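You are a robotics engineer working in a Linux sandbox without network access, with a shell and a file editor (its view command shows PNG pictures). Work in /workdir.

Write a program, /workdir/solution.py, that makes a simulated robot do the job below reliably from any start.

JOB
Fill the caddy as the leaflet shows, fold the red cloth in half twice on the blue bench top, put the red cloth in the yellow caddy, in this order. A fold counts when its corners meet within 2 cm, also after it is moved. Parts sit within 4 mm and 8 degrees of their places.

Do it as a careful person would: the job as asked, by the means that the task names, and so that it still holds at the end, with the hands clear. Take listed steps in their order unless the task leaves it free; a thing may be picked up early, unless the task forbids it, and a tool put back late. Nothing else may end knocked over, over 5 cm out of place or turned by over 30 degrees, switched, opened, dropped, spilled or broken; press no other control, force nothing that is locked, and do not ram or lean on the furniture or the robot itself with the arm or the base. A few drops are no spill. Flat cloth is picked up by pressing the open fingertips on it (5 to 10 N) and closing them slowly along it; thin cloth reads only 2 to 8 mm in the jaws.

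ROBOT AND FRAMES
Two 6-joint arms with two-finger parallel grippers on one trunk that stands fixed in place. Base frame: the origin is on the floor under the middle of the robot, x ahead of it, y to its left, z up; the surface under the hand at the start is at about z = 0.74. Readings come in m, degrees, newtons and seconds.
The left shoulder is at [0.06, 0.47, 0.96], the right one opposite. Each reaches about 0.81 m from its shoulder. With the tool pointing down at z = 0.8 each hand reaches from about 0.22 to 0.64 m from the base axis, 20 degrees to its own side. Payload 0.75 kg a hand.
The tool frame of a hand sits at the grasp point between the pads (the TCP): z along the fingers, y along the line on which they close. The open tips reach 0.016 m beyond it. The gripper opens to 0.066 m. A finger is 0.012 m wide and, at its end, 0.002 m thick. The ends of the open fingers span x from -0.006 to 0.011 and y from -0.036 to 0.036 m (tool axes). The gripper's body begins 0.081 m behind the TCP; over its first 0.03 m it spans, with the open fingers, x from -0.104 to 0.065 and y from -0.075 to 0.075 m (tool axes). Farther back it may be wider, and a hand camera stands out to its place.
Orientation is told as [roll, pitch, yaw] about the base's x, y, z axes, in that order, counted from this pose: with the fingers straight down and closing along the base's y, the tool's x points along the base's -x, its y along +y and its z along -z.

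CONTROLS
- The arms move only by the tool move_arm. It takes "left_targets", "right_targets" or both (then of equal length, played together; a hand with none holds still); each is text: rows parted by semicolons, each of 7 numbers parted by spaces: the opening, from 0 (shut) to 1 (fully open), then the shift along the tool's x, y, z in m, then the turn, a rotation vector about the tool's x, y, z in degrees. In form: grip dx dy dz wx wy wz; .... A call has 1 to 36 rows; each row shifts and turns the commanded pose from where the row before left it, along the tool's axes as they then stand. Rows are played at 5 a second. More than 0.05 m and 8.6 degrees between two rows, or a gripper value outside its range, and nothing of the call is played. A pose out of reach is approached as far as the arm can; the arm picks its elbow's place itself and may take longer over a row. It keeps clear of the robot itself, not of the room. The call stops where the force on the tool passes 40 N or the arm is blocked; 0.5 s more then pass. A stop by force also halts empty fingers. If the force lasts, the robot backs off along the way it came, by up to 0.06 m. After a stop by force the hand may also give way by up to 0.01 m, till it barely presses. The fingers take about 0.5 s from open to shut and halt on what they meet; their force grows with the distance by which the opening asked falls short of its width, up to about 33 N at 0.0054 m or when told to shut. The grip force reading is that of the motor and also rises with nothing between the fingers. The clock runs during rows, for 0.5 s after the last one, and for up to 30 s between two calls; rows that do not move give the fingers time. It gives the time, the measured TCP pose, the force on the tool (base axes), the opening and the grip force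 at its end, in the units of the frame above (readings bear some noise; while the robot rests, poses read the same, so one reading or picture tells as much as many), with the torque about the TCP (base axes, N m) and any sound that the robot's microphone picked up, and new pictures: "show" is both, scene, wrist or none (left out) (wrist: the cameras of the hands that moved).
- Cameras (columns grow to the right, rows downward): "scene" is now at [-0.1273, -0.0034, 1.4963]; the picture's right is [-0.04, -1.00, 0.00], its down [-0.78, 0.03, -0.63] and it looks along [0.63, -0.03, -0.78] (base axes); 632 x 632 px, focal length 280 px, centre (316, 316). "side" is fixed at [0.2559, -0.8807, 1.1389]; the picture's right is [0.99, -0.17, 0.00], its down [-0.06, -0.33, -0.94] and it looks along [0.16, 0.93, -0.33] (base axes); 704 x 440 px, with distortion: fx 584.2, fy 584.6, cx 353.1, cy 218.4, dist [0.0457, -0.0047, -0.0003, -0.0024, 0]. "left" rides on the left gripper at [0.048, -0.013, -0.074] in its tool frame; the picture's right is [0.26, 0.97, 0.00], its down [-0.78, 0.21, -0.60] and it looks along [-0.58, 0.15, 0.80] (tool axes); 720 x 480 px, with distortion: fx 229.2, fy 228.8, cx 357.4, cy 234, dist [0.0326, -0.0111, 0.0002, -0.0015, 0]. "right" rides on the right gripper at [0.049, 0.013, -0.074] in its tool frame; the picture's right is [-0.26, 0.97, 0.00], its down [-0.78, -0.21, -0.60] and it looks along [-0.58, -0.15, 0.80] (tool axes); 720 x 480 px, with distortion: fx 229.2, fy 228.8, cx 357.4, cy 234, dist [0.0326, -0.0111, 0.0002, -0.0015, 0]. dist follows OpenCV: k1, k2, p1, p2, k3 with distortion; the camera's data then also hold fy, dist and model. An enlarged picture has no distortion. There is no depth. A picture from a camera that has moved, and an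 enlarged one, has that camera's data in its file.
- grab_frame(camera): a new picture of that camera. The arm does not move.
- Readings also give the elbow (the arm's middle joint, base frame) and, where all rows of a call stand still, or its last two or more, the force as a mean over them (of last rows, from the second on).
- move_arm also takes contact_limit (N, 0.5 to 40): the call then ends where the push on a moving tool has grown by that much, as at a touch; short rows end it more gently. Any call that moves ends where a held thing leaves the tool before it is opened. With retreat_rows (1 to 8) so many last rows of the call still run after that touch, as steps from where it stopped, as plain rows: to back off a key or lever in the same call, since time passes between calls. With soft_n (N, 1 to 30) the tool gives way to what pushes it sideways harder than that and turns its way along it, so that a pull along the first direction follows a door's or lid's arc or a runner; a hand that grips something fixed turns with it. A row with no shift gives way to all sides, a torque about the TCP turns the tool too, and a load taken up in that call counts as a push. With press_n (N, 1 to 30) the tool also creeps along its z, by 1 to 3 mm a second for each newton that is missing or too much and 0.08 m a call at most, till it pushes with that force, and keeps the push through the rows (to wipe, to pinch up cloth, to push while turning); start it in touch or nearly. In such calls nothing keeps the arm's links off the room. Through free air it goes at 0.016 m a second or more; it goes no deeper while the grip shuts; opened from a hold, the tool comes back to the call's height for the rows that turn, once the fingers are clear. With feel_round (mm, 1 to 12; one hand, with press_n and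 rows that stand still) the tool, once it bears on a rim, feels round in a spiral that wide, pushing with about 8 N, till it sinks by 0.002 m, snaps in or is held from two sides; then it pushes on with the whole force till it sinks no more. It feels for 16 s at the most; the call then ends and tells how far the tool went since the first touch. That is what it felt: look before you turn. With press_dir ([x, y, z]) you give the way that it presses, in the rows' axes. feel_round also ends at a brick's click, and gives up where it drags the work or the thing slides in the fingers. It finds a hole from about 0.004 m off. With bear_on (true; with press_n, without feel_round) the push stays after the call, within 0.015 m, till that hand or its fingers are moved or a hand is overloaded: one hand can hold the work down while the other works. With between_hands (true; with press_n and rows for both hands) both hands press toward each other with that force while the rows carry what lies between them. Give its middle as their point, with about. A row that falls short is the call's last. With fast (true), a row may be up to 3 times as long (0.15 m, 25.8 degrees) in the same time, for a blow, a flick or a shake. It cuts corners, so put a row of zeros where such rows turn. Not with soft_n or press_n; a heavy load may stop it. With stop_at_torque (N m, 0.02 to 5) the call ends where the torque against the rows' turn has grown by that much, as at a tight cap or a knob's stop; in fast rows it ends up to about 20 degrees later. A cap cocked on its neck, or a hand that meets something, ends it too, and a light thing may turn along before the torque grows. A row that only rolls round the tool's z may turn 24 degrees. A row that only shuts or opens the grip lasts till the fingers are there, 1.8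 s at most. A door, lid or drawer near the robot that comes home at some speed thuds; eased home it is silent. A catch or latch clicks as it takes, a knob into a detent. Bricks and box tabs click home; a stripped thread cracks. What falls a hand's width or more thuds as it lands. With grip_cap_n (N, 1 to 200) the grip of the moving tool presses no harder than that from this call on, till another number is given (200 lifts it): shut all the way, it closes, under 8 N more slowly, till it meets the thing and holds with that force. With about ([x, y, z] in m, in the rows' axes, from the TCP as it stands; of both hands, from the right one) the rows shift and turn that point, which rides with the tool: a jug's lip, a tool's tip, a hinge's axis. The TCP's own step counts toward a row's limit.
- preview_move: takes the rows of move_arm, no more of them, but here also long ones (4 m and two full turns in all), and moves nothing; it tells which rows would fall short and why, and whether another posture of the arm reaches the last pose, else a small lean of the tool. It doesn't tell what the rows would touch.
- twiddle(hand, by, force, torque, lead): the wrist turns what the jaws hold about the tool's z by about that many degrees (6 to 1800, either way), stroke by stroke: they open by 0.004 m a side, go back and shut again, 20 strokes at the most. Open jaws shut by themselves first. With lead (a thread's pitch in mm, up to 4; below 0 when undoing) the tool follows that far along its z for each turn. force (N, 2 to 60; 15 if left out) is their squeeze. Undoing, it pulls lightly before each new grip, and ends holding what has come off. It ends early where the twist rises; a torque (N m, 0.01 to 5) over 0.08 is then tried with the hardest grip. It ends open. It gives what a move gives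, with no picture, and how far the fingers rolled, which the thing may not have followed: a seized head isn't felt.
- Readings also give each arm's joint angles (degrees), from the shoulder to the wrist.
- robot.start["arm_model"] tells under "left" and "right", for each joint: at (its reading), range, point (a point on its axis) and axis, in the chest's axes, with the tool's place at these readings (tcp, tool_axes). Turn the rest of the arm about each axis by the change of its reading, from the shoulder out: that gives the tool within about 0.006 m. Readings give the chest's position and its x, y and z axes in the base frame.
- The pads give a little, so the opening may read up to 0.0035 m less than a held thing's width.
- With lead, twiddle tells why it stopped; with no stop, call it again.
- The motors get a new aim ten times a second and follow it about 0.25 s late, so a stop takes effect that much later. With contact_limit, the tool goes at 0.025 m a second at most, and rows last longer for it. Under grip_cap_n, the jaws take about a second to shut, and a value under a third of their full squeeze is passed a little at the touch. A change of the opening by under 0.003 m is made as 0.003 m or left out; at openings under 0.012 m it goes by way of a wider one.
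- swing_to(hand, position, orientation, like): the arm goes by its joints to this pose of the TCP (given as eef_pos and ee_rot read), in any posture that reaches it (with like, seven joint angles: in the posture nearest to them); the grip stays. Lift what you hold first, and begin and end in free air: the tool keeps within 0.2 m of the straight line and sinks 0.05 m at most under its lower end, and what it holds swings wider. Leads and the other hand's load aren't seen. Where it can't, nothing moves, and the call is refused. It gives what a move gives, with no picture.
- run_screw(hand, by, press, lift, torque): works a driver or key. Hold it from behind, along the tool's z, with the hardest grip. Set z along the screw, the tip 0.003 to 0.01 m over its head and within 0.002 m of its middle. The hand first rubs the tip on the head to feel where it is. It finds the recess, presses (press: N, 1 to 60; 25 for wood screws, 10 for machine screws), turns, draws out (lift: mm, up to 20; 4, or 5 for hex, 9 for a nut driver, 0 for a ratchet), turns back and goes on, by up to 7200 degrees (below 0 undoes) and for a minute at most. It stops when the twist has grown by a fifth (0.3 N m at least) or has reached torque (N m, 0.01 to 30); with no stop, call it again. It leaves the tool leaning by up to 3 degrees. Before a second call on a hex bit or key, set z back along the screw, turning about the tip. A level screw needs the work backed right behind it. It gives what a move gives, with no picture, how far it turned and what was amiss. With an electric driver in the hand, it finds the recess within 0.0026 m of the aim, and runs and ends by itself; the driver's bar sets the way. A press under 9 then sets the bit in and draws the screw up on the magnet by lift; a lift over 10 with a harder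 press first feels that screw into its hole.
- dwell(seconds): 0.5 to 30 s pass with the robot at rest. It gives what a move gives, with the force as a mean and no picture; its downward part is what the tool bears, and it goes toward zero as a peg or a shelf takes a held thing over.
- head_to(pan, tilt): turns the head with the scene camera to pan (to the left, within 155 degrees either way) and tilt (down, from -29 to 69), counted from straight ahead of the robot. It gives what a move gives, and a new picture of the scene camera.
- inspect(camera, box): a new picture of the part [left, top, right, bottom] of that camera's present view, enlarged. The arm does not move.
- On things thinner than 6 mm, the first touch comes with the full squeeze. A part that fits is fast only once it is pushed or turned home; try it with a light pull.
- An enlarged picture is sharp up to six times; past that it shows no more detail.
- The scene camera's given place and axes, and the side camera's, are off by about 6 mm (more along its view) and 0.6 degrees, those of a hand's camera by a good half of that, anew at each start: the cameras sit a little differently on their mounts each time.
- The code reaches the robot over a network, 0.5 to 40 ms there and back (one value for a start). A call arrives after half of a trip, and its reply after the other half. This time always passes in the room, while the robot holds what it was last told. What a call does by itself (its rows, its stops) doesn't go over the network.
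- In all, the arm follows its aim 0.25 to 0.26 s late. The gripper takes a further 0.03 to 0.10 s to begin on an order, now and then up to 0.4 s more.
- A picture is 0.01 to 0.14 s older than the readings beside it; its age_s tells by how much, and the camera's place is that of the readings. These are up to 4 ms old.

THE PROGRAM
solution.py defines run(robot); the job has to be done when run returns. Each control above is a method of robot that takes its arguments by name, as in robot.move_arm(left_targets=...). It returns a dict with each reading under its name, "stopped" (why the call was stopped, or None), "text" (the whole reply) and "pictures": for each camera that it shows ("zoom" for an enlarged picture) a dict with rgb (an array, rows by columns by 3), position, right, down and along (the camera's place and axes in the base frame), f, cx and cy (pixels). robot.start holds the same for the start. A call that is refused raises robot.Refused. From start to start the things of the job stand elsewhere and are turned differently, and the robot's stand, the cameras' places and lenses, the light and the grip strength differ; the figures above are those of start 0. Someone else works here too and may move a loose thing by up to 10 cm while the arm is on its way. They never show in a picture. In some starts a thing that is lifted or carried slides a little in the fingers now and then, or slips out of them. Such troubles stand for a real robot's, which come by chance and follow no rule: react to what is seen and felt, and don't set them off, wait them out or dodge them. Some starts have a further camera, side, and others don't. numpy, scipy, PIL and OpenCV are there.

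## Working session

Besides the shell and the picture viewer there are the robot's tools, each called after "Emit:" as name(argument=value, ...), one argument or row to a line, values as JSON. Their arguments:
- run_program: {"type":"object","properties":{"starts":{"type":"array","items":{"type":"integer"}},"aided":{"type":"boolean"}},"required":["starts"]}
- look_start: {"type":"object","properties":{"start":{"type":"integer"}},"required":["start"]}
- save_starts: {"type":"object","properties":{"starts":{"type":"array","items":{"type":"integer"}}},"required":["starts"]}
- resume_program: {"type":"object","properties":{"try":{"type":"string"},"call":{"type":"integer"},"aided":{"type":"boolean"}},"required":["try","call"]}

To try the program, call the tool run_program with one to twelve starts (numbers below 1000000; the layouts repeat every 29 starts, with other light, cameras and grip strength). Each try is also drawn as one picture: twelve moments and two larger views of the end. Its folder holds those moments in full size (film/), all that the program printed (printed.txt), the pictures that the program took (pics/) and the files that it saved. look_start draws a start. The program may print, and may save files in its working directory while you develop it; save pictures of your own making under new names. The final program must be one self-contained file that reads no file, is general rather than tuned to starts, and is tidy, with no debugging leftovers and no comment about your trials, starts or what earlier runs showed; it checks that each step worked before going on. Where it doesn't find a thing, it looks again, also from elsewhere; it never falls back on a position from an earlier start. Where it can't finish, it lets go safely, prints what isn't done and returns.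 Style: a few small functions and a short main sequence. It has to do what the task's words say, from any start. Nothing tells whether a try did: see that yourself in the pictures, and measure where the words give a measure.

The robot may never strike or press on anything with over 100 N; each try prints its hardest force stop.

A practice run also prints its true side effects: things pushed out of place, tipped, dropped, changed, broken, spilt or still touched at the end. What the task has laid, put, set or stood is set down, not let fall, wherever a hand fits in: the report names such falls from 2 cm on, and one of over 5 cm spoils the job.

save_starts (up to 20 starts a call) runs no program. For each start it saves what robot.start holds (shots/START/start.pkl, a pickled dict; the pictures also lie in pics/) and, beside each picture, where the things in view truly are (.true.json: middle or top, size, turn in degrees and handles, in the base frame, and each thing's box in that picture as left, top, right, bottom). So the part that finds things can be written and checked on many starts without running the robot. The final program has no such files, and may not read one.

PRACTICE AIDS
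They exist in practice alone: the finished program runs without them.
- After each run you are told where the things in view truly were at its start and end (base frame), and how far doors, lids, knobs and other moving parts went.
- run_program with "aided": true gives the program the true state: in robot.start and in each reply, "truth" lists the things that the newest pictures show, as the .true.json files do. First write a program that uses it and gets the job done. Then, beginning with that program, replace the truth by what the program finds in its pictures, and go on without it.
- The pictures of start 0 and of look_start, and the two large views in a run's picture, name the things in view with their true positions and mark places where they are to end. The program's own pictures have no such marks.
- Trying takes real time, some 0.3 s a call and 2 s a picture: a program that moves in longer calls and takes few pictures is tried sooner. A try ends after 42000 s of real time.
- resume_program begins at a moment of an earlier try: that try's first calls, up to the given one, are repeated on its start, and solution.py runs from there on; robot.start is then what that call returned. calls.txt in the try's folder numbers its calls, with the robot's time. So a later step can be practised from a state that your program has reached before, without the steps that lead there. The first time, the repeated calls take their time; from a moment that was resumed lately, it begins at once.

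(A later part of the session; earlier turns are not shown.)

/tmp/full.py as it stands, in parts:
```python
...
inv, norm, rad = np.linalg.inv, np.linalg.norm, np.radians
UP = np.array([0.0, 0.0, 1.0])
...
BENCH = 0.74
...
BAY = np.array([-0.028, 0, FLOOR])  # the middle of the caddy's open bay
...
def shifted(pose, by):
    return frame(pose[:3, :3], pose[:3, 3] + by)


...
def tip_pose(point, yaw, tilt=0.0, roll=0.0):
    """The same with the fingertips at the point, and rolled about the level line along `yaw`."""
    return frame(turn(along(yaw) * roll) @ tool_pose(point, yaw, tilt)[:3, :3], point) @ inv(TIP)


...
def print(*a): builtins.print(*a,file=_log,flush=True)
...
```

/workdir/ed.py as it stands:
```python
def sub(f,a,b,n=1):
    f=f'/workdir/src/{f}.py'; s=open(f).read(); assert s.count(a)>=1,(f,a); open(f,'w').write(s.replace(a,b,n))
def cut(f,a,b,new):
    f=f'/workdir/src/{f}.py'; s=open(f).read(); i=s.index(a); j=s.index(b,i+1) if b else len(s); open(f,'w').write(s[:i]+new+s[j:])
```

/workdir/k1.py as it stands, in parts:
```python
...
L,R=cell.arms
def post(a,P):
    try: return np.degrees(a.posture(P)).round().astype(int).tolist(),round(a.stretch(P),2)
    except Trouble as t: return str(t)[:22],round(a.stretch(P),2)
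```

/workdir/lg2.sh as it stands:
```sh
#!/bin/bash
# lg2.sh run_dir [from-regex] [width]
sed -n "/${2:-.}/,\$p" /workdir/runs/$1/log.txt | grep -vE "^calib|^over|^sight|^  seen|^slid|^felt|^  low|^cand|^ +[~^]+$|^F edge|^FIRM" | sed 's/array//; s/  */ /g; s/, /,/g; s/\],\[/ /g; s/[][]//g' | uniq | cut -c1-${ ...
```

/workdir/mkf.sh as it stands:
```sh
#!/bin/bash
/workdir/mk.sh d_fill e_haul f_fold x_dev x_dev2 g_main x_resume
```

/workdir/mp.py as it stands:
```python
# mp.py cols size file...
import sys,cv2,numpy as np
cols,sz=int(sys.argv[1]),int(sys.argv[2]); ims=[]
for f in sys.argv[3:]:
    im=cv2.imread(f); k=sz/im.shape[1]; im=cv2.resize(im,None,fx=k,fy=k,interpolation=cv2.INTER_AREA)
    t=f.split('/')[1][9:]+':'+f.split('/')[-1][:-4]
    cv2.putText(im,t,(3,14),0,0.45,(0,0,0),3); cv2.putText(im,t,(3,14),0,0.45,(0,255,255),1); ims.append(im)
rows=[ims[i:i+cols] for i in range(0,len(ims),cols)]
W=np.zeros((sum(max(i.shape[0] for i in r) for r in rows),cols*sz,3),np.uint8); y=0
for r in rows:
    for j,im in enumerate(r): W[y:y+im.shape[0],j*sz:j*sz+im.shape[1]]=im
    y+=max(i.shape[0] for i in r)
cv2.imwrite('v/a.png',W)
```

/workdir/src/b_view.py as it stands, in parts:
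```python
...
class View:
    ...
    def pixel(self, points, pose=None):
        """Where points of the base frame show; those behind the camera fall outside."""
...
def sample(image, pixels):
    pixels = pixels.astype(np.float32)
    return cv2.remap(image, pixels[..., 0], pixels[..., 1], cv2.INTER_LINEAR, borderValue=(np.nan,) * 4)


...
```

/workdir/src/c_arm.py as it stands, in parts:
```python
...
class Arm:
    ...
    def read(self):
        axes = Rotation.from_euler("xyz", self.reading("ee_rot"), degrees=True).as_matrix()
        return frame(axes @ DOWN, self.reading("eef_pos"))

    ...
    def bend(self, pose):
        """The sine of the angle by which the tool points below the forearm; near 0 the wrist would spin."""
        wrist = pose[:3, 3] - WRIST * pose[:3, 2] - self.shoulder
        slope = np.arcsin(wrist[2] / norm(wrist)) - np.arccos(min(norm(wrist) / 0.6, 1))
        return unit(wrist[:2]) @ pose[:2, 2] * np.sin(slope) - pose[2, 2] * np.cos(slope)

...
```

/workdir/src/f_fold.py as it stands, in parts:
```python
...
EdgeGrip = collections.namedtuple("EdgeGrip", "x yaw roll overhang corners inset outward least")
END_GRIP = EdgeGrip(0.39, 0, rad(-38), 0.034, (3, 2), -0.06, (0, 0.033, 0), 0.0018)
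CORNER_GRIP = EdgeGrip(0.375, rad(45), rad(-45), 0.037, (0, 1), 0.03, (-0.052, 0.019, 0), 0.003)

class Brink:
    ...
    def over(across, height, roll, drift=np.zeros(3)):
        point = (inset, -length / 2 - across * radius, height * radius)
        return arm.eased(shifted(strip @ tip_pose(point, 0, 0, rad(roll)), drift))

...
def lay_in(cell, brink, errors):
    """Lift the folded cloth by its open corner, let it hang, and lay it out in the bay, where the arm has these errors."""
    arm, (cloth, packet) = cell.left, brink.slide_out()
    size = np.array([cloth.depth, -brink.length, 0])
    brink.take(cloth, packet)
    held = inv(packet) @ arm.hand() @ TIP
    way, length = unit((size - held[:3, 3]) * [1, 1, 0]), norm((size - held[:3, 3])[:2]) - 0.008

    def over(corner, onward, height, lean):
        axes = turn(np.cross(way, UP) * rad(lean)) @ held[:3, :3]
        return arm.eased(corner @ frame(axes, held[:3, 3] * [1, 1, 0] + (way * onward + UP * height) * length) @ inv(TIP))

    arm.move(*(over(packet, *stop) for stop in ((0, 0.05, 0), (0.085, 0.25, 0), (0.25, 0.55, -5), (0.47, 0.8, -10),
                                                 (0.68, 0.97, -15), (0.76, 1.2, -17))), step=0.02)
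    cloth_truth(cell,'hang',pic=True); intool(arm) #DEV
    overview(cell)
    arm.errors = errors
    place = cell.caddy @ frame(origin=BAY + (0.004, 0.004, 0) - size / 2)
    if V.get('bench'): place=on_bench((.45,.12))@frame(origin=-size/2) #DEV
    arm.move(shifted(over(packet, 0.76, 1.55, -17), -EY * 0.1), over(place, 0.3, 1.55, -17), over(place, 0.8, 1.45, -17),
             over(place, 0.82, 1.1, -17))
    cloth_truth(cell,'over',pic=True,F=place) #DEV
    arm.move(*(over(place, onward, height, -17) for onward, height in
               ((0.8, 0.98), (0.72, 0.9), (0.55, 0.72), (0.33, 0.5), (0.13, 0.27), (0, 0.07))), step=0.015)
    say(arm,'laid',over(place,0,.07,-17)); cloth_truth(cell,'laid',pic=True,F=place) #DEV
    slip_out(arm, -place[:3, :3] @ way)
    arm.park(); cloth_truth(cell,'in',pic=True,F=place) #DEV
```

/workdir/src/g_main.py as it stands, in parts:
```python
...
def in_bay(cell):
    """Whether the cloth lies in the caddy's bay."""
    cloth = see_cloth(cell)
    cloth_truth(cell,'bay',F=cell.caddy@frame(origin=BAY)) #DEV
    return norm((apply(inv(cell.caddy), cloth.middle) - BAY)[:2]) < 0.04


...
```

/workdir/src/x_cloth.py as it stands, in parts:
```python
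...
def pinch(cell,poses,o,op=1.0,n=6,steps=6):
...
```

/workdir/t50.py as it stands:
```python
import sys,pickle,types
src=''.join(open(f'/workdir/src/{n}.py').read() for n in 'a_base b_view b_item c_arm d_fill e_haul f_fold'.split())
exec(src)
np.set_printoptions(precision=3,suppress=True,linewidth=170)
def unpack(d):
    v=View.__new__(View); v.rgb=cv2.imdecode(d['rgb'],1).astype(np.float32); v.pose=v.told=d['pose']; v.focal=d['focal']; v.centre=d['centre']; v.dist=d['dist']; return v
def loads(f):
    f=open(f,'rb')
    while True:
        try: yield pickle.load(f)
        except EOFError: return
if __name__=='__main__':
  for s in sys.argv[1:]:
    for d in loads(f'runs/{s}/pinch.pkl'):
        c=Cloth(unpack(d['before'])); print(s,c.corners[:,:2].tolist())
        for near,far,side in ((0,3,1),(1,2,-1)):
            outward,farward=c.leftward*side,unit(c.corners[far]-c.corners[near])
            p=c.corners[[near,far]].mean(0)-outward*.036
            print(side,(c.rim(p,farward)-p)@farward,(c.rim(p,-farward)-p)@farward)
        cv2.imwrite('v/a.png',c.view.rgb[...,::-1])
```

View /workdir/v/a.png

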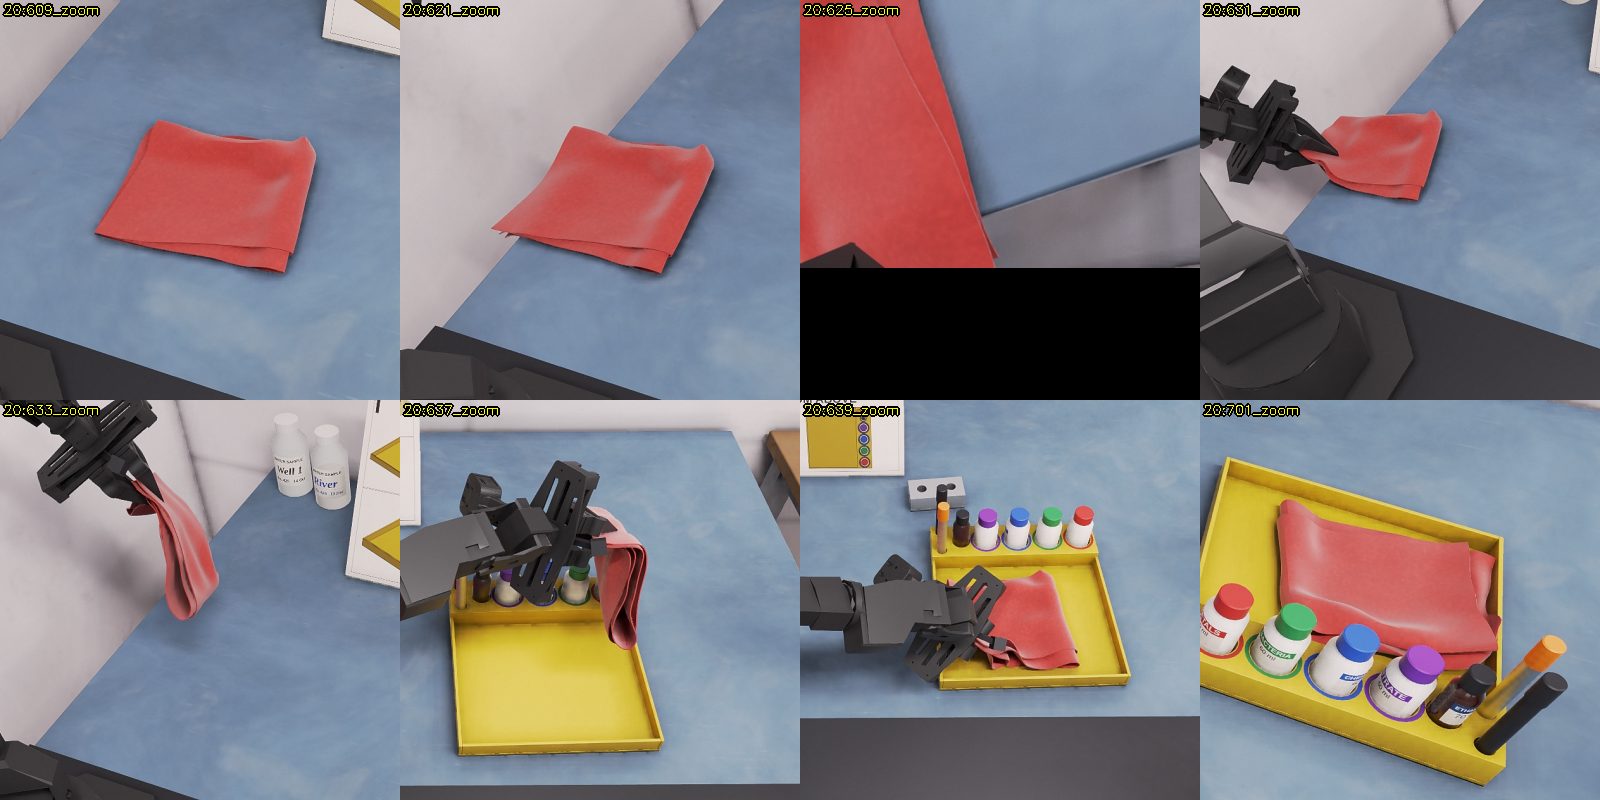

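```bash
cd /workdir && cat > cg.py <<'E'
import glob,re,sys,numpy as np
for d in sorted(sum((glob.glob(f'runs/{p}_start*') for p in sys.argv[1:]),[])):
    try: L=open(d+'/log.txt').read().split('\n')
    except Exception: continue
    for i,l in enumerate(L):
        if l.startswith('C hang'):
            B=L[:i]; see=[x for x in B if x.startswith('C see')][-1]; tool=[x for x in B if x.startswith('  tool')][-1]
            t=np.array(eval(re.search(r'(\[\[.*\]\])',tool)[1])); m=re.search(r'(\[.*?\]) rel (\[\[.*?\]\]) S (\d+)',see); c0=np.array(eval(m[1])); rel=np.array(eval(m[2]))
            edge=[x for x in B if x.startswith('edge')][-1]; al=[x for x in B if x.startswith('align')][-1]; n=0
            for x in B[::-1]:
                if x.startswith('brink'): by=float(x.split()[1]); break
                n+=x.startswith('edge')
            S=lambda x: re.search(r' S (\d+)',x)[1]
            end=[S(x) for x in L[i:] if x.startswith(('C in','C bay'))]
            ys=c0[1]+np.r_[0,rel[:,1]]-by*1e3; zs=c0[2]+np.r_[0,rel[:,2]]
            print(d[5:].replace('_start',':'),'n',n-1,'y',ys[[0,3,1,2]].round().astype(int),'z',zs[[0,3,1,2]],'S',m[3],'tz',-t[[0,3,1,2],2],'hang',S(l),'end',end[:1]+end[-1:])
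E
python3 cg.py '08[5-9]' '09?' '10?' | sed 's/  */ /g; s/\[ /[/g' | tail -70
```

```text
087:6 n 1 y [38 30 22 32] z [0 0 -10 -12] S 25 tz [33 33 27 35] hang 22 end ['23', '23']
090:67 n 1 y [4 4 -8 30] z [5 2 1 -20] S 98 tz [28 24 -37 22] hang 287 end ['199', '199']
094:58 n 1 y [6 0 -2 22] z [4 2 1 -7] S 46 tz [33 28 -5 34] hang 41 end ['34', '34']
094:60 n 3 y [6 -1 10 21] z [3 4 -8 -8] S 38 tz [39 9 25 40] hang 42 end ['32', '32']
094:64 n 1 y [23 17 12 24] z [4 3 -8 -10] S 18 tz [37 28 23 25] hang 20 end ['17', '19']
094:65 n 2 y [26 18 15 25] z [3 3 -8 -11] S 16 tz [43 41 25 19] hang 25 end ['13', '13']
097:118 n 1 y [24 18 16 30] z [5 5 -2 -5] S 16 tz [29 27 20 28] hang 14 end ['13', '15']
097:122 n 1 y [28 22 13 24] z [3 3 -8 -10] S 19 tz [40 38 29 37] hang 16 end ['12', '11']
097:123 n 1 y [26 14 16 27] z [7 6 -7 -16] S 26 tz [35 34 5 19] hang 31 end ['25', '26']
097:125 n 1 y [26 18 13 23] z [3 3 -8 -10] S 17 tz [33 32 22 25] hang 13 end ['11', '13']
097:128 n 1 y [25 20 14 26] z [2 1 -9 -14] S 17 tz [43 40 -8 12] hang 57 end ['119', '119']
097:130 n 1 y [28 23 18 27] z [4 2 -8 -11] S 18 tz [38 36 23 28] hang 18 end ['13', '13']
097:131 n 1 y [28 25 23 33] z [5 4 -8 -9] S 15 tz [39 30 26 34] hang 15 end ['14', '15']
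103:13 n 7 y [24 22 20 22] z [4 2 -12 -13] S 18 tz [40 41 36 43] hang 9 end ['14', '16']
103:19 n 1 y [8 2 18 29] z [8 3 -6 -7] S 38 tz [19 26 9 36] hang 35 end ['39', '33']
103:20 n 1 y [28 26 20 28] z [2 1 -11 -11] S 15 tz [54 51 22 28] hang 34 end ['21', '27']
103:21 n 1 y [29 22 16 26] z [2 1 -9 -11] S 17 tz [43 36 29 32] hang 15 end ['16', '15']
103:22 n 1 y [25 20 17 25] z [5 3 -8 -9] S 16 tz [30 26 25 28] hang 11 end ['9', '8']
103:23 n 1 y [23 21 18 24] z [4 2 -9 -9] S 15 tz [48 42 35 43] hang 15 end ['12', '12']
103:24 n 1 y [19 12 8 18] z [5 3 -6 -9] S 16 tz [31 26 24 27] hang 14 end ['16', '16']
103:26 n 1 y [18 10 18 24] z [8 3 -8 -7] S 27 tz [44 39 37 32] hang 25 end ['28', '28']
103:28 n 1 y [29 30 25 29] z [-1 -3 -13 -12] S 13 tz [48 46 37 46] hang 13 end ['8', '7']
103:5 n 1 y [17 14 12 19] z [6 3 -9 -7] S 16 tz [42 43 32 39] hang 13 end ['10', '13']
```

```bash
cd /workdir && cat k1.py | head -30; cat rq.py
```

```text
import pickle,types,os
os.chdir('/tmp')
exec(''.join(open(f'/workdir/src/{n}.py').read() for n in 'a_base b_view b_item c_arm d_fill e_haul'.split()))
np.set_printoptions(precision=3,suppress=True,linewidth=170)
cell=Cell(types.SimpleNamespace(start=pickle.load(open('/workdir/shots/23/start.pkl','rb'))))
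L,R=cell.arms
def post(a,P):
    try: return np.degrees(a.posture(P)).round().astype(int).tolist(),round(a.stretch(P),2)
    except Trouble as t: return str(t)[:22],round(a.stretch(P),2)
# rq.py 'do' run:save[:V] ... : write the queue and tell the calls to resume from
import sys,os,glob
jobs=[]
for spec in sys.argv[2:]:
    name,save,*v=spec.split(':',2)
    t=[float(l.split()[2]) for l in open(f'runs/{name}/log.txt') if l.startswith(f'SAVE {save} ')][0]
    c=[l.split()[0] for l in open(f'runs/{name}/calls.txt') if l[0].isdigit() and 'swing_to' in l and abs(float(l.split()[1])-t)<.11]
    print(name,'call',c[-1]); jobs.append((name,dict(file=save,do=sys.argv[1],V=eval('dict(%s)'%''.join(v)))))
open('queue.txt','w').write(repr(jobs))
for f in glob.glob('q/*'): os.remove(f)
```

```bash
cd /workdir && cat > t53.py <<'E'
exec(open('/workdir/k1.py').read())
print(np.degrees(L.limits).round().tolist())
for by in (0.53,0.58,0.63,0.68,0.73,0.78):
  for yaw,roll in ((45,-45),(45,-55),(45,-60),(60,-55),(30,-55)):
    P=tip_pose((0.375,by+0.004,BENCH-0.01),rad(yaw),0,rad(roll))
    print(by,yaw,roll,post(L,P),post(L,shifted(P,np.array([-.052,.019,0]))),post(L,shifted(P,UP*.12)),round(L.bend(P),2))
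P=tip_pose((0,0,0),rad(45),0,rad(-55)); print(P[:3,:3], (P@L.mount)[:3,3])
E
python3 t53.py
```

```text
[[-175.0, 175.0], [-104.0, 70.0], [2.0, 178.0], [-175.0, 175.0], [-105.0, 126.0], [-175.0, 175.0]]
0.53 45 -45 ([-40, 34, 136, 84, 45, -75], np.float64(0.28)) ([-51, 33, 140, 77, 46, -80], np.float64(0.26)) ([-40, 8, 137, 64, 52, -44], np.float64(0.28)) 0.09
0.53 45 -55 ([-45, 40, 134, 86, 55, -82], np.float64(0.29)) ([-56, 40, 137, 77, 56, -87], np.float64(0.27)) ([-45, 14, 138, 72, 60, -57], np.float64(0.27)) 0.07
0.53 45 -60 ([-47, 43, 132, 86, 60, -85], np.float64(0.3)) ([-59, 43, 136, 76, 60, -89], np.float64(0.28)) ([-47, 17, 138, 75, 64, -62], np.float64(0.27)) 0.08
0.53 60 -55 ([-43, 40, 143, 108, 56, -93], np.float64(0.25)) ([-57, 40, 146, 97, 56, -97], np.float64(0.23)) ([-43, 9, 148, 89, 52, -60], np.float64(0.23)) -0.24
0.53 30 -55 ([-44, 42, 124, 68, 59, -74], np.float64(0.33)) ([-53, 41, 129, 61, 60, -79], np.float64(0.31)) ([-44, 19, 128, 59, 68, -55], np.float64(0.32)) 0.34
0.58 45 -45 ([-47, 35, 128, 73, 48, -68], np.float64(0.32)) ([-57, 34, 132, 66, 49, -72], np.float64(0.3)) ([-47, 12, 130, 57, 57, -43], np.float64(0.31)) 0.24
0.58 45 -55 ([-51, 41, 126, 75, 57, -75], np.float64(0.33)) ([-62, 41, 129, 67, 59, -78], np.float64(0.31)) ([-51, 18, 130, 65, 64, -54], np.float64(0.31)) 0.23
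0.58 45 -60 ([-53, 44, 125, 76, 62, -78], np.float64(0.33)) ([-64, 44, 127, 67, 63, -80], np.float64(0.32)) ([-53, 21, 130, 68, 68, -58], np.float64(0.31)) 0.23
0.58 60 -55 ([-51, 40, 136, 95, 54, -84], np.float64(0.28)) ([-64, 40, 138, 85, 55, -87], np.float64(0.27)) ([-51, 13, 140, 79, 56, -56], np.float64(0.26)) -0.06
0.58 30 -55 ([-50, 44, 116, 60, 64, -69], np.float64(0.37)) ([-58, 43, 120, 53, 65, -73], np.float64(0.35)) ([-50, 23, 120, 54, 73, -54], np.float64(0.35)) 0.46
0.63 45 -45 ([-53, 38, 120, 63, 52, -62], np.float64(0.35)) ([-62, 37, 123, 57, 54, -66], np.float64(0.34)) ([-53, 17, 121, 53, 62, -42], np.float64(0.35)) 0.37
0.63 45 -55 ([-57, 43, 117, 67, 61, -68], np.float64(0.36)) ([-66, 43, 119, 59, 63, -71], np.float64(0.36)) ([-57, 22, 121, 59, 69, -51], np.float64(0.35)) 0.35
0.63 45 -60 ([-58, 47, 116, 68, 65, -71], np.float64(0.37)) ([-67, 46, 117, 60, 67, -73], np.float64(0.36)) ([-58, 25, 120, 62, 72, -55], np.float64(0.35)) 0.35
0.63 60 -55 ([-57, 41, 127, 84, 55, -76], np.float64(0.32)) ([-68, 41, 129, 75, 57, -78], np.float64(0.31)) ([-57, 17, 131, 72, 59, -53], np.float64(0.3)) 0.09
0.63 30 -55 ([-54, 47, 107, 53, 69, -64], np.float64(0.41)) ([-62, 46, 110, 47, 70, -68], np.float64(0.4)) ([-54, 28, 110, 50, 78, -52], np.float64(0.39)) 0.56
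0.68 45 -45 ([-57, 41, 110, 56, 57, -56], np.float64(0.39)) ([-65, 41, 112, 51, 59, -60], np.float64(0.38)) ([-57, 23, 112, 49, 67, -41], np.float64(0.39)) 0.48
0.68 45 -55 ([-61, 47, 107, 60, 65, -62], np.float64(0.41)) ([-69, 46, 108, 54, 68, -65], np.float64(0.4)) ([-61, 28, 111, 55, 74, -48], np.float64(0.39)) 0.46
0.68 45 -60 ([-62, 50, 105, 62, 70, -64], np.float64(0.41)) ([-70, 49, 106, 55, 72, -67], np.float64(0.41)) ([-62, 30, 110, 58, 77, -51], np.float64(0.39)) 0.45
0.68 60 -55 ([-62, 43, 118, 76, 58, -68], np.float64(0.36)) ([-71, 43, 119, 68, 60, -69], np.float64(0.36)) ([-62, 22, 122, 66, 63, -49], np.float64(0.35)) 0.22
0.68 30 -55 ([-58, 51, 96, 49, 74, -60], np.float64(0.45)) ([-65, 50, 98, 43, 76, -64], np.float64(0.44)) ([-58, 33, 100, 47, 84, -50], np.float64(0.43)) 0.64
0.73 45 -45 ([-61, 45, 99, 50, 62, -51], np.float64(0.44)) ([-68, 45, 101, 46, 65, -55], np.float64(0.43)) ([-61, 29, 101, 46, 72, -39], np.float64(0.43)) 0.57
0.73 45 -55 ([-64, 51, 96, 55, 71, -56], np.float64(0.45)) ([-71, 50, 96, 50, 74, -59], np.float64(0.45)) ([-64, 33, 99, 52, 79, -45], np.float64(0.44)) 0.54
0.73 45 -60 ([-65, 54, 94, 57, 75, -58], np.float64(0.46)) ([-72, 53, 94, 52, 78, -61], np.float64(0.45)) ([-65, 36, 98, 55, 82, -47], np.float64(0.44)) 0.53
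0.73 60 -55 ([-65, 47, 107, 69, 61, -60], np.float64(0.4)) ([-73, 46, 108, 62, 64, -62], np.float64(0.4)) ([-65, 28, 111, 62, 68, -45], np.float64(0.39)) 0.33
0.73 30 -55 ([-61, 56, 84, 45, 81, -56], np.float64(0.49)) ([-68, 55, 85, 41, 83, -59], np.float64(0.48)) ([-61, 40, 87, 44, 90, -47], np.float64(0.48)) 0.7
0.78 45 -45 ([-64, 51, 87, 46, 68, -47], np.float64(0.48)) ([-70, 50, 88, 42, 71, -50], np.float64(0.48)) ([-64, 36, 88, 43, 78, -36], np.float64(0.47)) 0.65
0.78 45 -55 ([-66, 56, 82, 52, 77, -51], np.float64(0.49)) ([-73, 56, 83, 47, 80, -54], np.float64(0.49)) ([-66, 40, 86, 50, 84, -41], np.float64(0.48)) 0.61
0.78 45 -60 ([-68, 59, 80, 54, 81, -52], np.float64(0.5)) ([-74, 59, 80, 49, 84, -55], np.float64(0.5)) ([-68, 43, 85, 53, 88, -43], np.float64(0.48)) 0.58
0.78 60 -55 ([-68, 51, 96, 63, 66, -53], np.float64(0.45)) ([-75, 51, 95, 58, 69, -55], np.float64(0.45)) ([-68, 34, 99, 58, 72, -40], np.float64(0.44)) 0.42
0.78 30 -55 ([-64, 62, 68, 43, 89, -51], np.float64(0.53)) ([-70, 62, 69, 39, 91, -55], np.float64(0.53)) ([-64, 47, 72, 43, 97, -43], np.float64(0.52)) 0.73
[[-0.707 -0.406  0.579]
 [-0.707  0.406 -0.579]
 [ 0.    -0.819 -0.574]] [-0.08   0.014  0.062]
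```

```bash
cd /workdir && export PYTHONPATH=/workdir && python3 - <<'E'
from ed import *
sub('f_fold',"EdgeGrip(0.375, rad(45), rad(-45), 0.037","EdgeGrip(0.375, rad(45), rad(-57), 0.037")
sub('f_fold',"""((0, 0.05, 0), (0.085, 0.25, 0), (0.25, 0.55, -5), (0.47, 0.8, -10),
                                                 (0.68, 0.97, -15), (0.76, 1.2, -17))""","""((0, 0.05, 0), (0.085, 0.25, -5), (0.25, 0.55, -13), (0.47, 0.8, -20),
                                                 (0.68, 0.97, -26), (0.76, 1.2))""")
sub('f_fold',"def over(corner, onward, height, lean):","def over(corner, onward, height, lean=-29):")
s=open('/workdir/src/f_fold.py').read().replace(', -17)',')').replace(',-17)',')'); open('/workdir/src/f_fold.py','w').write(s)
sub('g_main',"- BAY)[:2]) < 0.04","- BAY)[:2]) < 0.07")
E
sed -n '/^def lay_in(/,$p' src/f_fold.py | grep -v DEV; ./mkf.sh; python3 rq.py "persist(cell, lay_in, persist(cell, Brink, CORNER_GRIP), cell.more['errors'], till=lambda: in_bay(cell))" 103_start{20,5,13,21,22,23,24,28}:turned
```

```text
def lay_in(cell, brink, errors):
    """Lift the folded cloth by its open corner, let it hang, and lay it out in the bay, where the arm has these errors."""
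    arm, (cloth, packet) = cell.left, brink.slide_out()
    size = np.array([cloth.depth, -brink.length, 0])
    brink.take(cloth, packet)
    held = inv(packet) @ arm.hand() @ TIP
    way, length = unit((size - held[:3, 3]) * [1, 1, 0]), norm((size - held[:3, 3])[:2]) - 0.008

    def over(corner, onward, height, lean=-29):
        axes = turn(np.cross(way, UP) * rad(lean)) @ held[:3, :3]
        return arm.eased(corner @ frame(axes, held[:3, 3] * [1, 1, 0] + (way * onward + UP * height) * length) @ inv(TIP))

    arm.move(*(over(packet, *stop) for stop in ((0, 0.05, 0), (0.085, 0.25, -5), (0.25, 0.55, -13), (0.47, 0.8, -20),
                                                 (0.68, 0.97, -26), (0.76, 1.2))), step=0.02)
    overview(cell)
    arm.errors = errors
    place = cell.caddy @ frame(origin=BAY + (0.004, 0.004, 0) - size / 2)
    arm.move(shifted(over(packet, 0.76, 1.55), -EY * 0.1), over(place, 0.3, 1.55), over(place, 0.8, 1.45),
             over(place, 0.82, 1.1))
    arm.move(*(over(place, onward, height) for onward, height in
               ((0.8, 0.98), (0.72, 0.9), (0.55, 0.72), (0.33, 0.5), (0.13, 0.27), (0, 0.07))), step=0.015)
    slip_out(arm, -place[:3, :3] @ way)

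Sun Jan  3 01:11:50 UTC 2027
103_start20 call 541
103_start5 call 647
103_start13 call 753
103_start21 call 484
103_start22 call 537
103_start23 call 512
103_start24 call 553
103_start28 call 466
```

Emit:
resume_program(
  try="103_start20",
  call=541,
  aided=true,
)

```text
start 20: the program ran to its end; ended at 692 s after 56 calls; force stops 0; side effects: none; picture: runs/107_start20/film.png
truly, at the start (base frame, m): red capped bottle middle [0.25, -0.37, 0.782], turned -162.0 degrees; green capped bottle middle [0.357, -0.086, 0.782], turned -113.0 degrees; blue capped bottle middle [0.317, -0.362, 0.782], turned -67.0 degrees; purple capped bottle middle [0.346, -0.226, 0.782], turned -123.0 degrees; small spirit bottle middle [0.342, -0.148, 0.785], turned -35.0 degrees; thermometer case middle [0.61, -0.069, 0.807], turned -84.0 degrees; black labelling marker middle [0.606, -0.021, 0.807], turned -84.0 degrees; red cloth middle [0.397, 0.171, 0.741], its own corners [[0.242, 0.369, 0.741], [0.245, -0.014, 0.742], [0.543, -0.021, 0.741], [0.541, 0.361, 0.741]], 100% lying open; blue bench top top [0.56, 0.055, 0.74], turned -90.0 degrees; yellow caddy top [0.567, -0.257, 0.745], turned 178.0 degrees; yellow caddy middle [0.539, -0.256, 0.757], turned 178.0 degrees; pen stand middle [0.608, -0.045, 0.755], turned -84.0 degrees
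truly, at the end (base frame, m): red capped bottle middle [0.495, -0.256, 0.787], turned 35.0 degrees; green capped bottle middle [0.493, -0.209, 0.787], turned 77.0 degrees; blue capped bottle middle [0.493, -0.162, 0.787], turned 147.0 degrees; purple capped bottle middle [0.491, -0.115, 0.787], turned 44.0 degrees; small spirit bottle middle [0.49, -0.078, 0.789], turned 129.0 degrees; thermometer case middle [0.471, -0.049, 0.807], turned 80.0 degrees; black labelling marker middle [0.507, -0.048, 0.807], turned 80.0 degrees; red cloth middle [0.35, -0.142, 0.753], its own corners [[0.264, -0.072, 0.758], [0.266, -0.074, 0.746], [0.267, -0.07, 0.747], [0.267, -0.073, 0.749]], 26% lying open; blue bench top top [0.56, 0.055, 0.74], turned -90.0 degrees; yellow caddy top [0.364, -0.161, 0.745], turned 1.0 degrees
```

Emit:
resume_program(
  try="103_start28",
  call=466,
  aided=true,
)

```text
start 28: the program ran to its end; ended at 593 s after 50 calls; force stops 2, the hardest at 40 N; side effects: tap cloth is still touched; picture: runs/108_start28/film.png
truly, at the start (base frame, m): red capped bottle middle [0.336, -0.406, 0.782], turned -97.0 degrees; green capped bottle middle [0.446, -0.541, 0.782], turned -136.0 degrees; blue capped bottle middle [0.352, -0.308, 0.782], turned -153.0 degrees; purple capped bottle middle [0.453, -0.121, 0.782], turned -34.0 degrees; small spirit bottle middle [0.337, -0.247, 0.785], turned 89.0 degrees; thermometer case middle [0.589, -0.17, 0.807], turned -99.0 degrees; black labelling marker middle [0.596, -0.122, 0.807], turned -99.0 degrees; red cloth middle [0.419, 0.154, 0.741], its own corners [[0.247, 0.337, 0.741], [0.284, -0.044, 0.742], [0.582, -0.024, 0.741], [0.545, 0.356, 0.741]], 100% lying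 open; blue bench top top [0.56, 0.005, 0.74], turned -90.0 degrees; yellow caddy top [0.593, -0.339, 0.745], turned -178.0 degrees; pen stand middle [0.593, -0.146, 0.755], turned -99.0 degrees; yellow caddy middle [0.565, -0.34, 0.757], turned -178.0 degrees; leaflet middle [0.758, 0.078, 0.873], turned -88.0 degrees
truly, at the end (base frame, m): red capped bottle middle [0.499, -0.241, 0.787], turned 112.0 degrees; green capped bottle middle [0.498, -0.194, 0.787], turned 75.0 degrees; blue capped bottle middle [0.495, -0.148, 0.787], turned 11.0 degrees; purple capped bottle middle [0.495, -0.1, 0.787], turned 116.0 degrees; small spirit bottle middle [0.493, -0.062, 0.789], turned -129.0 degrees; thermometer case middle [0.474, -0.033, 0.807], turned 52.0 degrees; black labelling marker middle [0.509, -0.032, 0.808], turned 52.0 degrees; red cloth middle [0.406, 0.572, 0.744], its own corners [[0.337, 0.659, 0.745], [0.333, 0.653, 0.73], [0.332, 0.657, 0.732], [0.339, 0.66, 0.741]], 26% lying open; blue bench top top [0.56, 0.005, 0.74], turned -90.0 degrees; yellow caddy top [0.367, -0.146, 0.745], turned 2.0 degrees
```

Emit:
resume_program(
  try="103_start21",
  call=484,
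  aided=true,
)

```text
start 21: the program ran to its end; ended at 599 s after 64 calls; force stops 0; side effects: none; picture: runs/109_start21/film.png
truly, at the start (base frame, m): red capped bottle middle [0.276, -0.443, 0.782], turned 178.0 degrees; green capped bottle middle [0.284, -0.244, 0.782], turned 101.0 degrees; blue capped bottle middle [0.326, -0.587, 0.782], turned 141.0 degrees; purple capped bottle middle [0.334, -0.172, 0.782], turned 89.0 degrees; small spirit bottle middle [0.439, -0.173, 0.785], turned -179.0 degrees; thermometer case middle [0.614, -0.236, 0.807], turned -87.0 degrees; black labelling marker middle [0.612, -0.188, 0.807], turned -87.0 degrees; red cloth middle [0.377, 0.079, 0.741], its own corners [[0.209, 0.266, 0.741], [0.237, -0.115, 0.742], [0.536, -0.102, 0.741], [0.508, 0.278, 0.741]], 100% lying open; blue bench top top [0.56, -0.045, 0.74], turned -90.0 degrees; yellow caddy top [0.447, -0.434, 0.745], turned 91.0 degrees; yellow caddy middle [0.447, -0.406, 0.757], turned 91.0 degrees; pen stand middle [0.613, -0.212, 0.755], turned -87.0 degrees
truly, at the end (base frame, m): red capped bottle middle [0.493, -0.268, 0.787], turned 52.0 degrees; green capped bottle middle [0.495, -0.221, 0.787], turned 39.0 degrees; blue capped bottle middle [0.495, -0.174, 0.787], turned 140.0 degrees; purple capped bottle middle [0.498, -0.128, 0.787], turned -35.0 degrees; small spirit bottle middle [0.498, -0.09, 0.789], turned 77.0 degrees; thermometer case middle [0.483, -0.059, 0.807], turned -172.0 degrees; black labelling marker middle [0.518, -0.061, 0.807], turned 178.0 degrees; red cloth middle [0.372, -0.156, 0.758], its own corners [[0.292, -0.077, 0.752], [0.291, -0.085, 0.746], [0.297, -0.075, 0.748],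 [0.295, -0.085, 0.75]], 25% lying open; blue bench top top [0.56, -0.045, 0.74], turned -90.0 degrees; yellow caddy top [0.368, -0.164, 0.745], turned -2.0 degrees
```

```bash
cd /workdir && python3 cg.py '10[7-9]' | sed 's/  */ /g; s/\[ /[/g'; for d in runs/10[7-9]_*; do ./lg2.sh ${d#runs/} . 150 | grep -vE "^C see|^JOB"; done
```

```text
107:20 n 1 y [27 24 18 27] z [4 2 -10 -9] S 17 tz [48 41 35 40] hang 14 end ['12', '12']
109:21 n 1 y [30 23 17 27] z [1 0 -9 -12] S 17 tz [41 33 26 32] hang 16 end ['12', '12']
brink 0.6829
off l t 633.7 0.364 0.706 0.736 -3.6 -5.2 -1.1 -0. 0.2 -0.2 F -2.0,-5.7,-1.2 gap 0.0 24.8
edge  -12.6 -194.2 6.  0.191
edge -6.3 -3. 1.7 0.191
align -4,0,0
under l t 663.4 0.376 0.693 0.736  1.1 0.6 -0. -0.2 0.1 -0.1 F -4.6,-6.7,7.0 gap 0.0656 0.0
shut l t 667.2 0.364 0.699 0.76  -0.3 -2.8 3. -0.5 -0.4 -0.1 F 5.7,7.1,-1.9 gap 0.0039 32.3
F shut 2,-9,43 6,-10,36 7,-13,29 9,-6,34 d -4,0 S 15 0.0039
 tool 7,-7,-48 6,2,-35 0,-1,-40 5,-3,-41 0.0039 32.3
C hang 671.4 464,582,290 rel 1,2,-14 5,7,-7 3,3,-7 S 14 pairs 8 9 1.03 0.12 
 tool 3,-10,-49 1,-2,-37 -5,-5,-43 -1,-6,-43 0.0037 31.5
C over 679.5 399,-181,253 rel 7,-9,-9 8,0,-5 5,-3,-4 S 15 pairs 7 10 0.993 0.14 ('inF',117,-125 229,-124 112,-121 56,-189 197,-224)
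laid l t 684.5  0.315 -0.089 0.78   1.8 -4.2 6.6 -0.8 -0.1 -0.4 F 7.1,-16.8,-2.5 gap 0.0037 31.9
C laid 684.5 296,-90,71 rel 1,3,-15 4,8,-7 2,4,-6 S 15 pairs 7 10 0.811 0.24 ('inF',13,-25 150,-156 131,20 16,-20 4,-168)
C in 691.7 270,-69,18 rel 2,-2,-12 3,2,-11 3,-1,-9 S 12 pairs 10 4 0.773 0.26 ('inF',-12,-7 150,-158 131,20 -14,-6 4,-170)
Traceback (most recent call last):
 File "solution.py",line 1842,in run
 try: exec(kw'do')
 File "<string>",line 1,in <module>
 File "solution.py",line 1762,in persist
 if till and till():
 File "<string>",line 1,in <lambda>
NameError: name 'cell' is not defined. Did you mean: 'Cell'?

brink 0.6153
off l t 557.2 0.367 0.638 0.736 -0.6 -5.3 -0.6 0.1 -0. 0.3 F -1.5,-3.8,-1.4 gap 0.0 17.1
edge  1.1 -210.3 4.6 0.19
edge -1.1 -2.3 -0.5 0.19
align 2,0,0
under l t 587.2 0.379 0.624 0.735  0.5 -0.3 -0.6 -0.1 0.6 -0.1 F -2.6,-2.3,-2.4 gap 0.066 0.1
STOP 589.1 stopped in row 8 (left hand): the force on the tool passed its limit at 40 N (the readings are from after the stop); the commanded pose is 
stopped in row 8 (left hand): the force on the tool passed its limit at 40 N (the readings are from after the stop); the commanded pose is now the mea
STOP 591.8 stopped in row 2 (left hand): the force on the tool passed its limit at 40 N (the readings are from after the stop); the commanded pose is 
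Traceback (most recent call last):
 File "solution.py",line 1842,in run
 try: exec(kw'do')
 File "<string>",line 1,in <module>
 File "solution.py",line 1762,in persist
 if till and till():
 File "<string>",line 1,in <lambda>
NameError: name 'cell' is not defined. Did you mean: 'Cell'?

brink 0.5787
off l t 540.8 0.366 0.604 0.738 -1.6 -2.8 1.6 0.3 -0. -0.4 F -1.8,-5.0,-2.6 gap 0.0 25.8
edge  -9.4 -202.2 9.1 0.189
edge -2.8 2.6 0.9 0.189
align 1,0,0
under l t 572.7 0.379 0.593 0.736  1. -0.3 0.2 0.1 -0.2 -0.4 F -2.8,-6.1,6.8 gap 0.0659 0.1
shut l t 575.7 0.365 0.601 0.758 -2.6 -2.1 0.7 -1.3 0.3 -0.1 F 2.4,0.5,-2.1 gap 0.0042 33.0
F shut 0,-13,34 1,-19,28 3,-22,21 7,-12,24 d -4,1 S 16 0.0042
 tool 11,-3,-41 15,4,-26 5,3,-32 14,0,-33 0.0042 33.0
C hang 579.9 452,476,277 rel -1,-4,-15 4,4,-10 -1,-4,-8 S 16 pairs 9 11 1.017 0.13 
 tool 11,-4,-40 15,2,-26 6,1,-31 15,-2,-32 0.0038 32.8
C over 587.3 404,-198,235 rel 3,-13,-10 9,-4,-8 1,-9,-4 S 17 pairs 10 11 0.975 0.14 ('inF',111,-133 210,-175 160,-98 64,-156 176,-257)
laid l t 591.9  0.33 -0.095 0.78   3.3 -4.1 6.7 -1.2 -0.5 -0.1 F 7.4,-17.4,-3.5 gap 0.0042 33.1
C laid 591.9 317,-95,58 rel -1,-3,-13 5,5,-8 -1,-4,-7 S 13 pairs 8 11 0.8 0.22 ('inF',18,-28 161,-154 144,11 17,-27 28,-157)
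C in 599.1 297,-81,12 rel -1,-8,-6 5,2,-4 3,-8,-2 S 12 pairs 9 12 0.791 0.25 ('inF',-2,-17 164,-161 143,11 -4,-14 25,-160)
Traceback (most recent call last):
 File "solution.py",line 1842,in run
 try: exec(kw'do')
 File "<string>",line 1,in <module>
 File "solution.py",line 1762,in persist
 if till and till():
 File "<string>",line 1,in <lambda>
NameError: name 'cell' is not defined. Did you mean: 'Cell'?
```

```bash
cd /workdir; grep -vE "^calib|^over|^  seen|^C see|^F edge" runs/108_start28/log.txt | cut -c1-210 | head -24; grep -E "^(brink|felt \[|off|under|shut l)" runs/103_start28/log.txt | tail -12 | cut -c1-170; tail -12 runs/108_start28/calls.txt | cut -c1-200; ls runs/108_start28/film
```

```text
JOB 7 103_start28 {'file': 'turned', 'do': "persist(cell, lay_in, persist(cell, Brink, CORNER_GRIP), cell.more['errors'], till=lambda: in_bay(cell))", 'V': {}}
brink 0.6153
felt [-0. -1.] [2, 3, -1] [1.6, -5.1, 13.1]
felt [-1. -0.] [-2, 3, -2] [5.0, 16.4, -10.5]
felt [-1. -0.] [-2, 0, -3] [-0.2, 13.3, -10.5]
off l t 557.2 [0.367 0.638 0.736] [-0.6 -5.3 -0.6  0.1 -0.   0.3] F [-1.5, -3.8, -1.4] gap 0.0 17.1
edge [   1.1 -210.3    4.6] 0.19
sight left 43 131 [ 0.9  0.9  0.7 -0.  -0.   0.2] True
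felt [-0. -1.] [1, 0, 2] [0.0, -0.5, 12.8]
slid l t 573.4 [0.428 0.581 0.76 ] [ 1.7 -2.1  1.   0.   0.1 -0.3] F [-6.4, -5.2, 11.7] gap 0.0655 0.0
edge [-1.1 -2.3 -0.5] 0.19
align [2, 0, 0]
under l t 587.2 [0.379 0.624 0.735] [ 0.5 -0.3 -0.6 -0.1  0.6 -0.1] F [-2.6, -2.3, -2.4] gap 0.066 0.1
STOP 589.1 stopped in row 8 (left hand): the force on the tool passed its limit at 40 N (the readings are from after the stop); the commanded pose is now the measured one
stopped in row 8 (left hand): the force on the tool passed its limit at 40 N (the readings are from after the stop); the commanded pose is now the measured one; trying again
STOP 591.8 stopped in row 2 (left hand): the force on the tool passed its limit at 40 N (the readings are from after the stop); the commanded pose is now the measured one
Traceback (most recent call last):
  File "solution.py", line 1842, in run
    try: exec(kw['do'])
         ~~~~^^^^^^^^^^
  File "<string>", line 1, in <module>
  File "solution.py", line 1762, in persist
    if till and till():
                ~~~~^^
felt [-0. -1.] [-3, 3, -1] [3.6, -2.5, 5.0]
under l t 404.1 [0.397 0.601 0.746] [-0.6 -1.4 -0.9 -0.   0.3  0.1] F [8.4, 6.3, -7.7] gap 0.0655 0.1
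shut l t 407.0 [0.399 0.623 0.763] [ 1.4  1.4  3.7  0.1 -0.5 -0.2] F [0.2, -1.9, 0.0] gap 0.0027 21.7
felt [-0. -1.] [1, -1, -1] [0.9, -0.9, 11.6]
brink 0.6154
felt [-0. -1.] [2, 3, -1] [1.2, -0.8, 11.1]
felt [-1. -0.] [-3, 3, -3] [3.7, 16.6, -11.7]
felt [-1. -0.] [-2, 0, -3] [2.6, 13.0, -9.9]
off l t 555.8 [0.368 0.639 0.739] [-0.6 -3.7  0.   0.4  0.1 -0.2] F [-1.6, -5.3, 0.6] gap 0.0 17.3
felt [-0. -1.] [1, 0, 2] [-1.9, -0.6, 16.1]
under l t 585.5 [0.383 0.619 0.742] [-0.3 -0.7 -0.8 -0.1 -0.  -0.2] F [-4.4, -4.4, 5.6] gap 0.066 0.1
shut l t 589.1 [0.37  0.628 0.76 ] [-1.  -3.8  1.4 -0.9  0.6 -0. ] F [2.4, 4.0, -3.3] gap 0.0044 21.9
505 578.6 s inspect
506 580.5 s swing_to
507 581.7 s move_arm
508 582.6 s move_arm
509 582.7 s inspect
510 583.8 s move_arm
511 585.8 s move_arm
512 587.2 s move_arm
513 589.1 s move_arm
514 590.4 s move_arm
515 591.8 s move_arm
516 592.8 s move_arm
00_0s.png
01_33s.png
02_55s.png
03_90s.png
04_126s.png
05_177s.png
06_220s.png
07_304s.png
08_419s.png
09_537s.png
10_538s.png
11_593s.png
```

View /workdir/runs/108_start28/film.png

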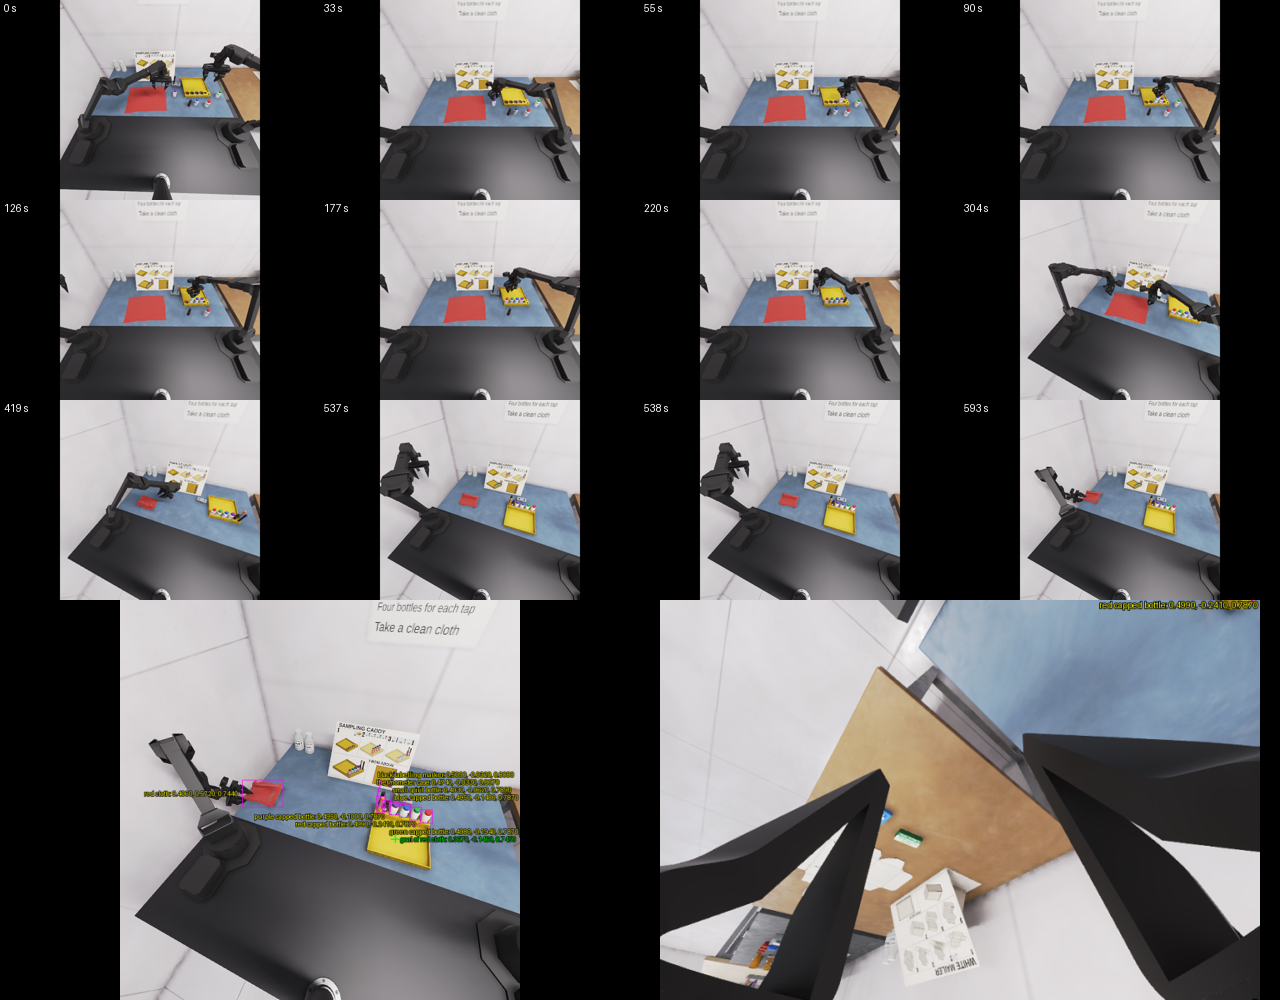

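```bash
cd /workdir && cat > t54.py <<'E'
from t50 import *
d=next(loads('runs/106_start6/pinch.pkl')); v=unpack(d['before'])
ys=np.linspace(-0.1,0.2,40)
xs=np.arange(0.24,0.28,0.001)
rgb=np.nanmean(sample(v.rgb,v.pixel(np.stack(np.broadcast_arrays(xs[:,None],ys,BENCH),-1))),1)
g=np.abs(np.diff(rgb,axis=0)).sum(1); x0=xs[10+g[10:].argmax()]+.0005; print(x0,g.round())
zs=np.arange(0.004,-0.07,-0.003)
rgb=np.nanmean(sample(v.rgb,v.pixel(np.stack(np.broadcast_arrays(x0,ys,BENCH+zs[:,None]),-1))),1)
for z,c in zip(zs,rgb): print(round(z*1e3),c.round().astype(int),end='; ')
E
python3 t54.py; python3 mp.py 2 700 $(ls runs/108_start28/pics/*zoom.png | tail -1) $(ls runs/108_start28/pics/*left.png | tail -1)
```

```text
0.2535 [24. 26. 24.  8.  2.  2.  1.  0.  1.  5. 19. 38. 52. 53. 41. 22.  3.  5.  2.  1.  0.  0.  0.  0.  0.  1.  0.  1.  0.  1.  1.  0.  1.  0.  1.  1.  1.  1.  1.  0.]
4 [146 165 184]; 1 [126 146 167]; -2 [100 118 141]; -5 [ 80  96 119]; -8 [ 74  89 111]; -11 [ 74  88 110]; -14 [ 74  87 109]; -17 [ 73  87 108]; -20 [ 73  86 107]; -23 [ 85  93 112]; -26 [105 105 120]; -29 [121 114 126]; -32 [127 117 127]; -35 [127 116 126]; -38 [127 116 125]; -41 [127 116 125]; -44 [127 116 125]; -47 [126 115 125]; -50 [126 115 124]; -53 [126 115 125]; -56 [126 116 125]; -59 [117 109 117]; -62 [102  97 105]; -65 [87 84 91]; -68 [78 76 82]; 
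```

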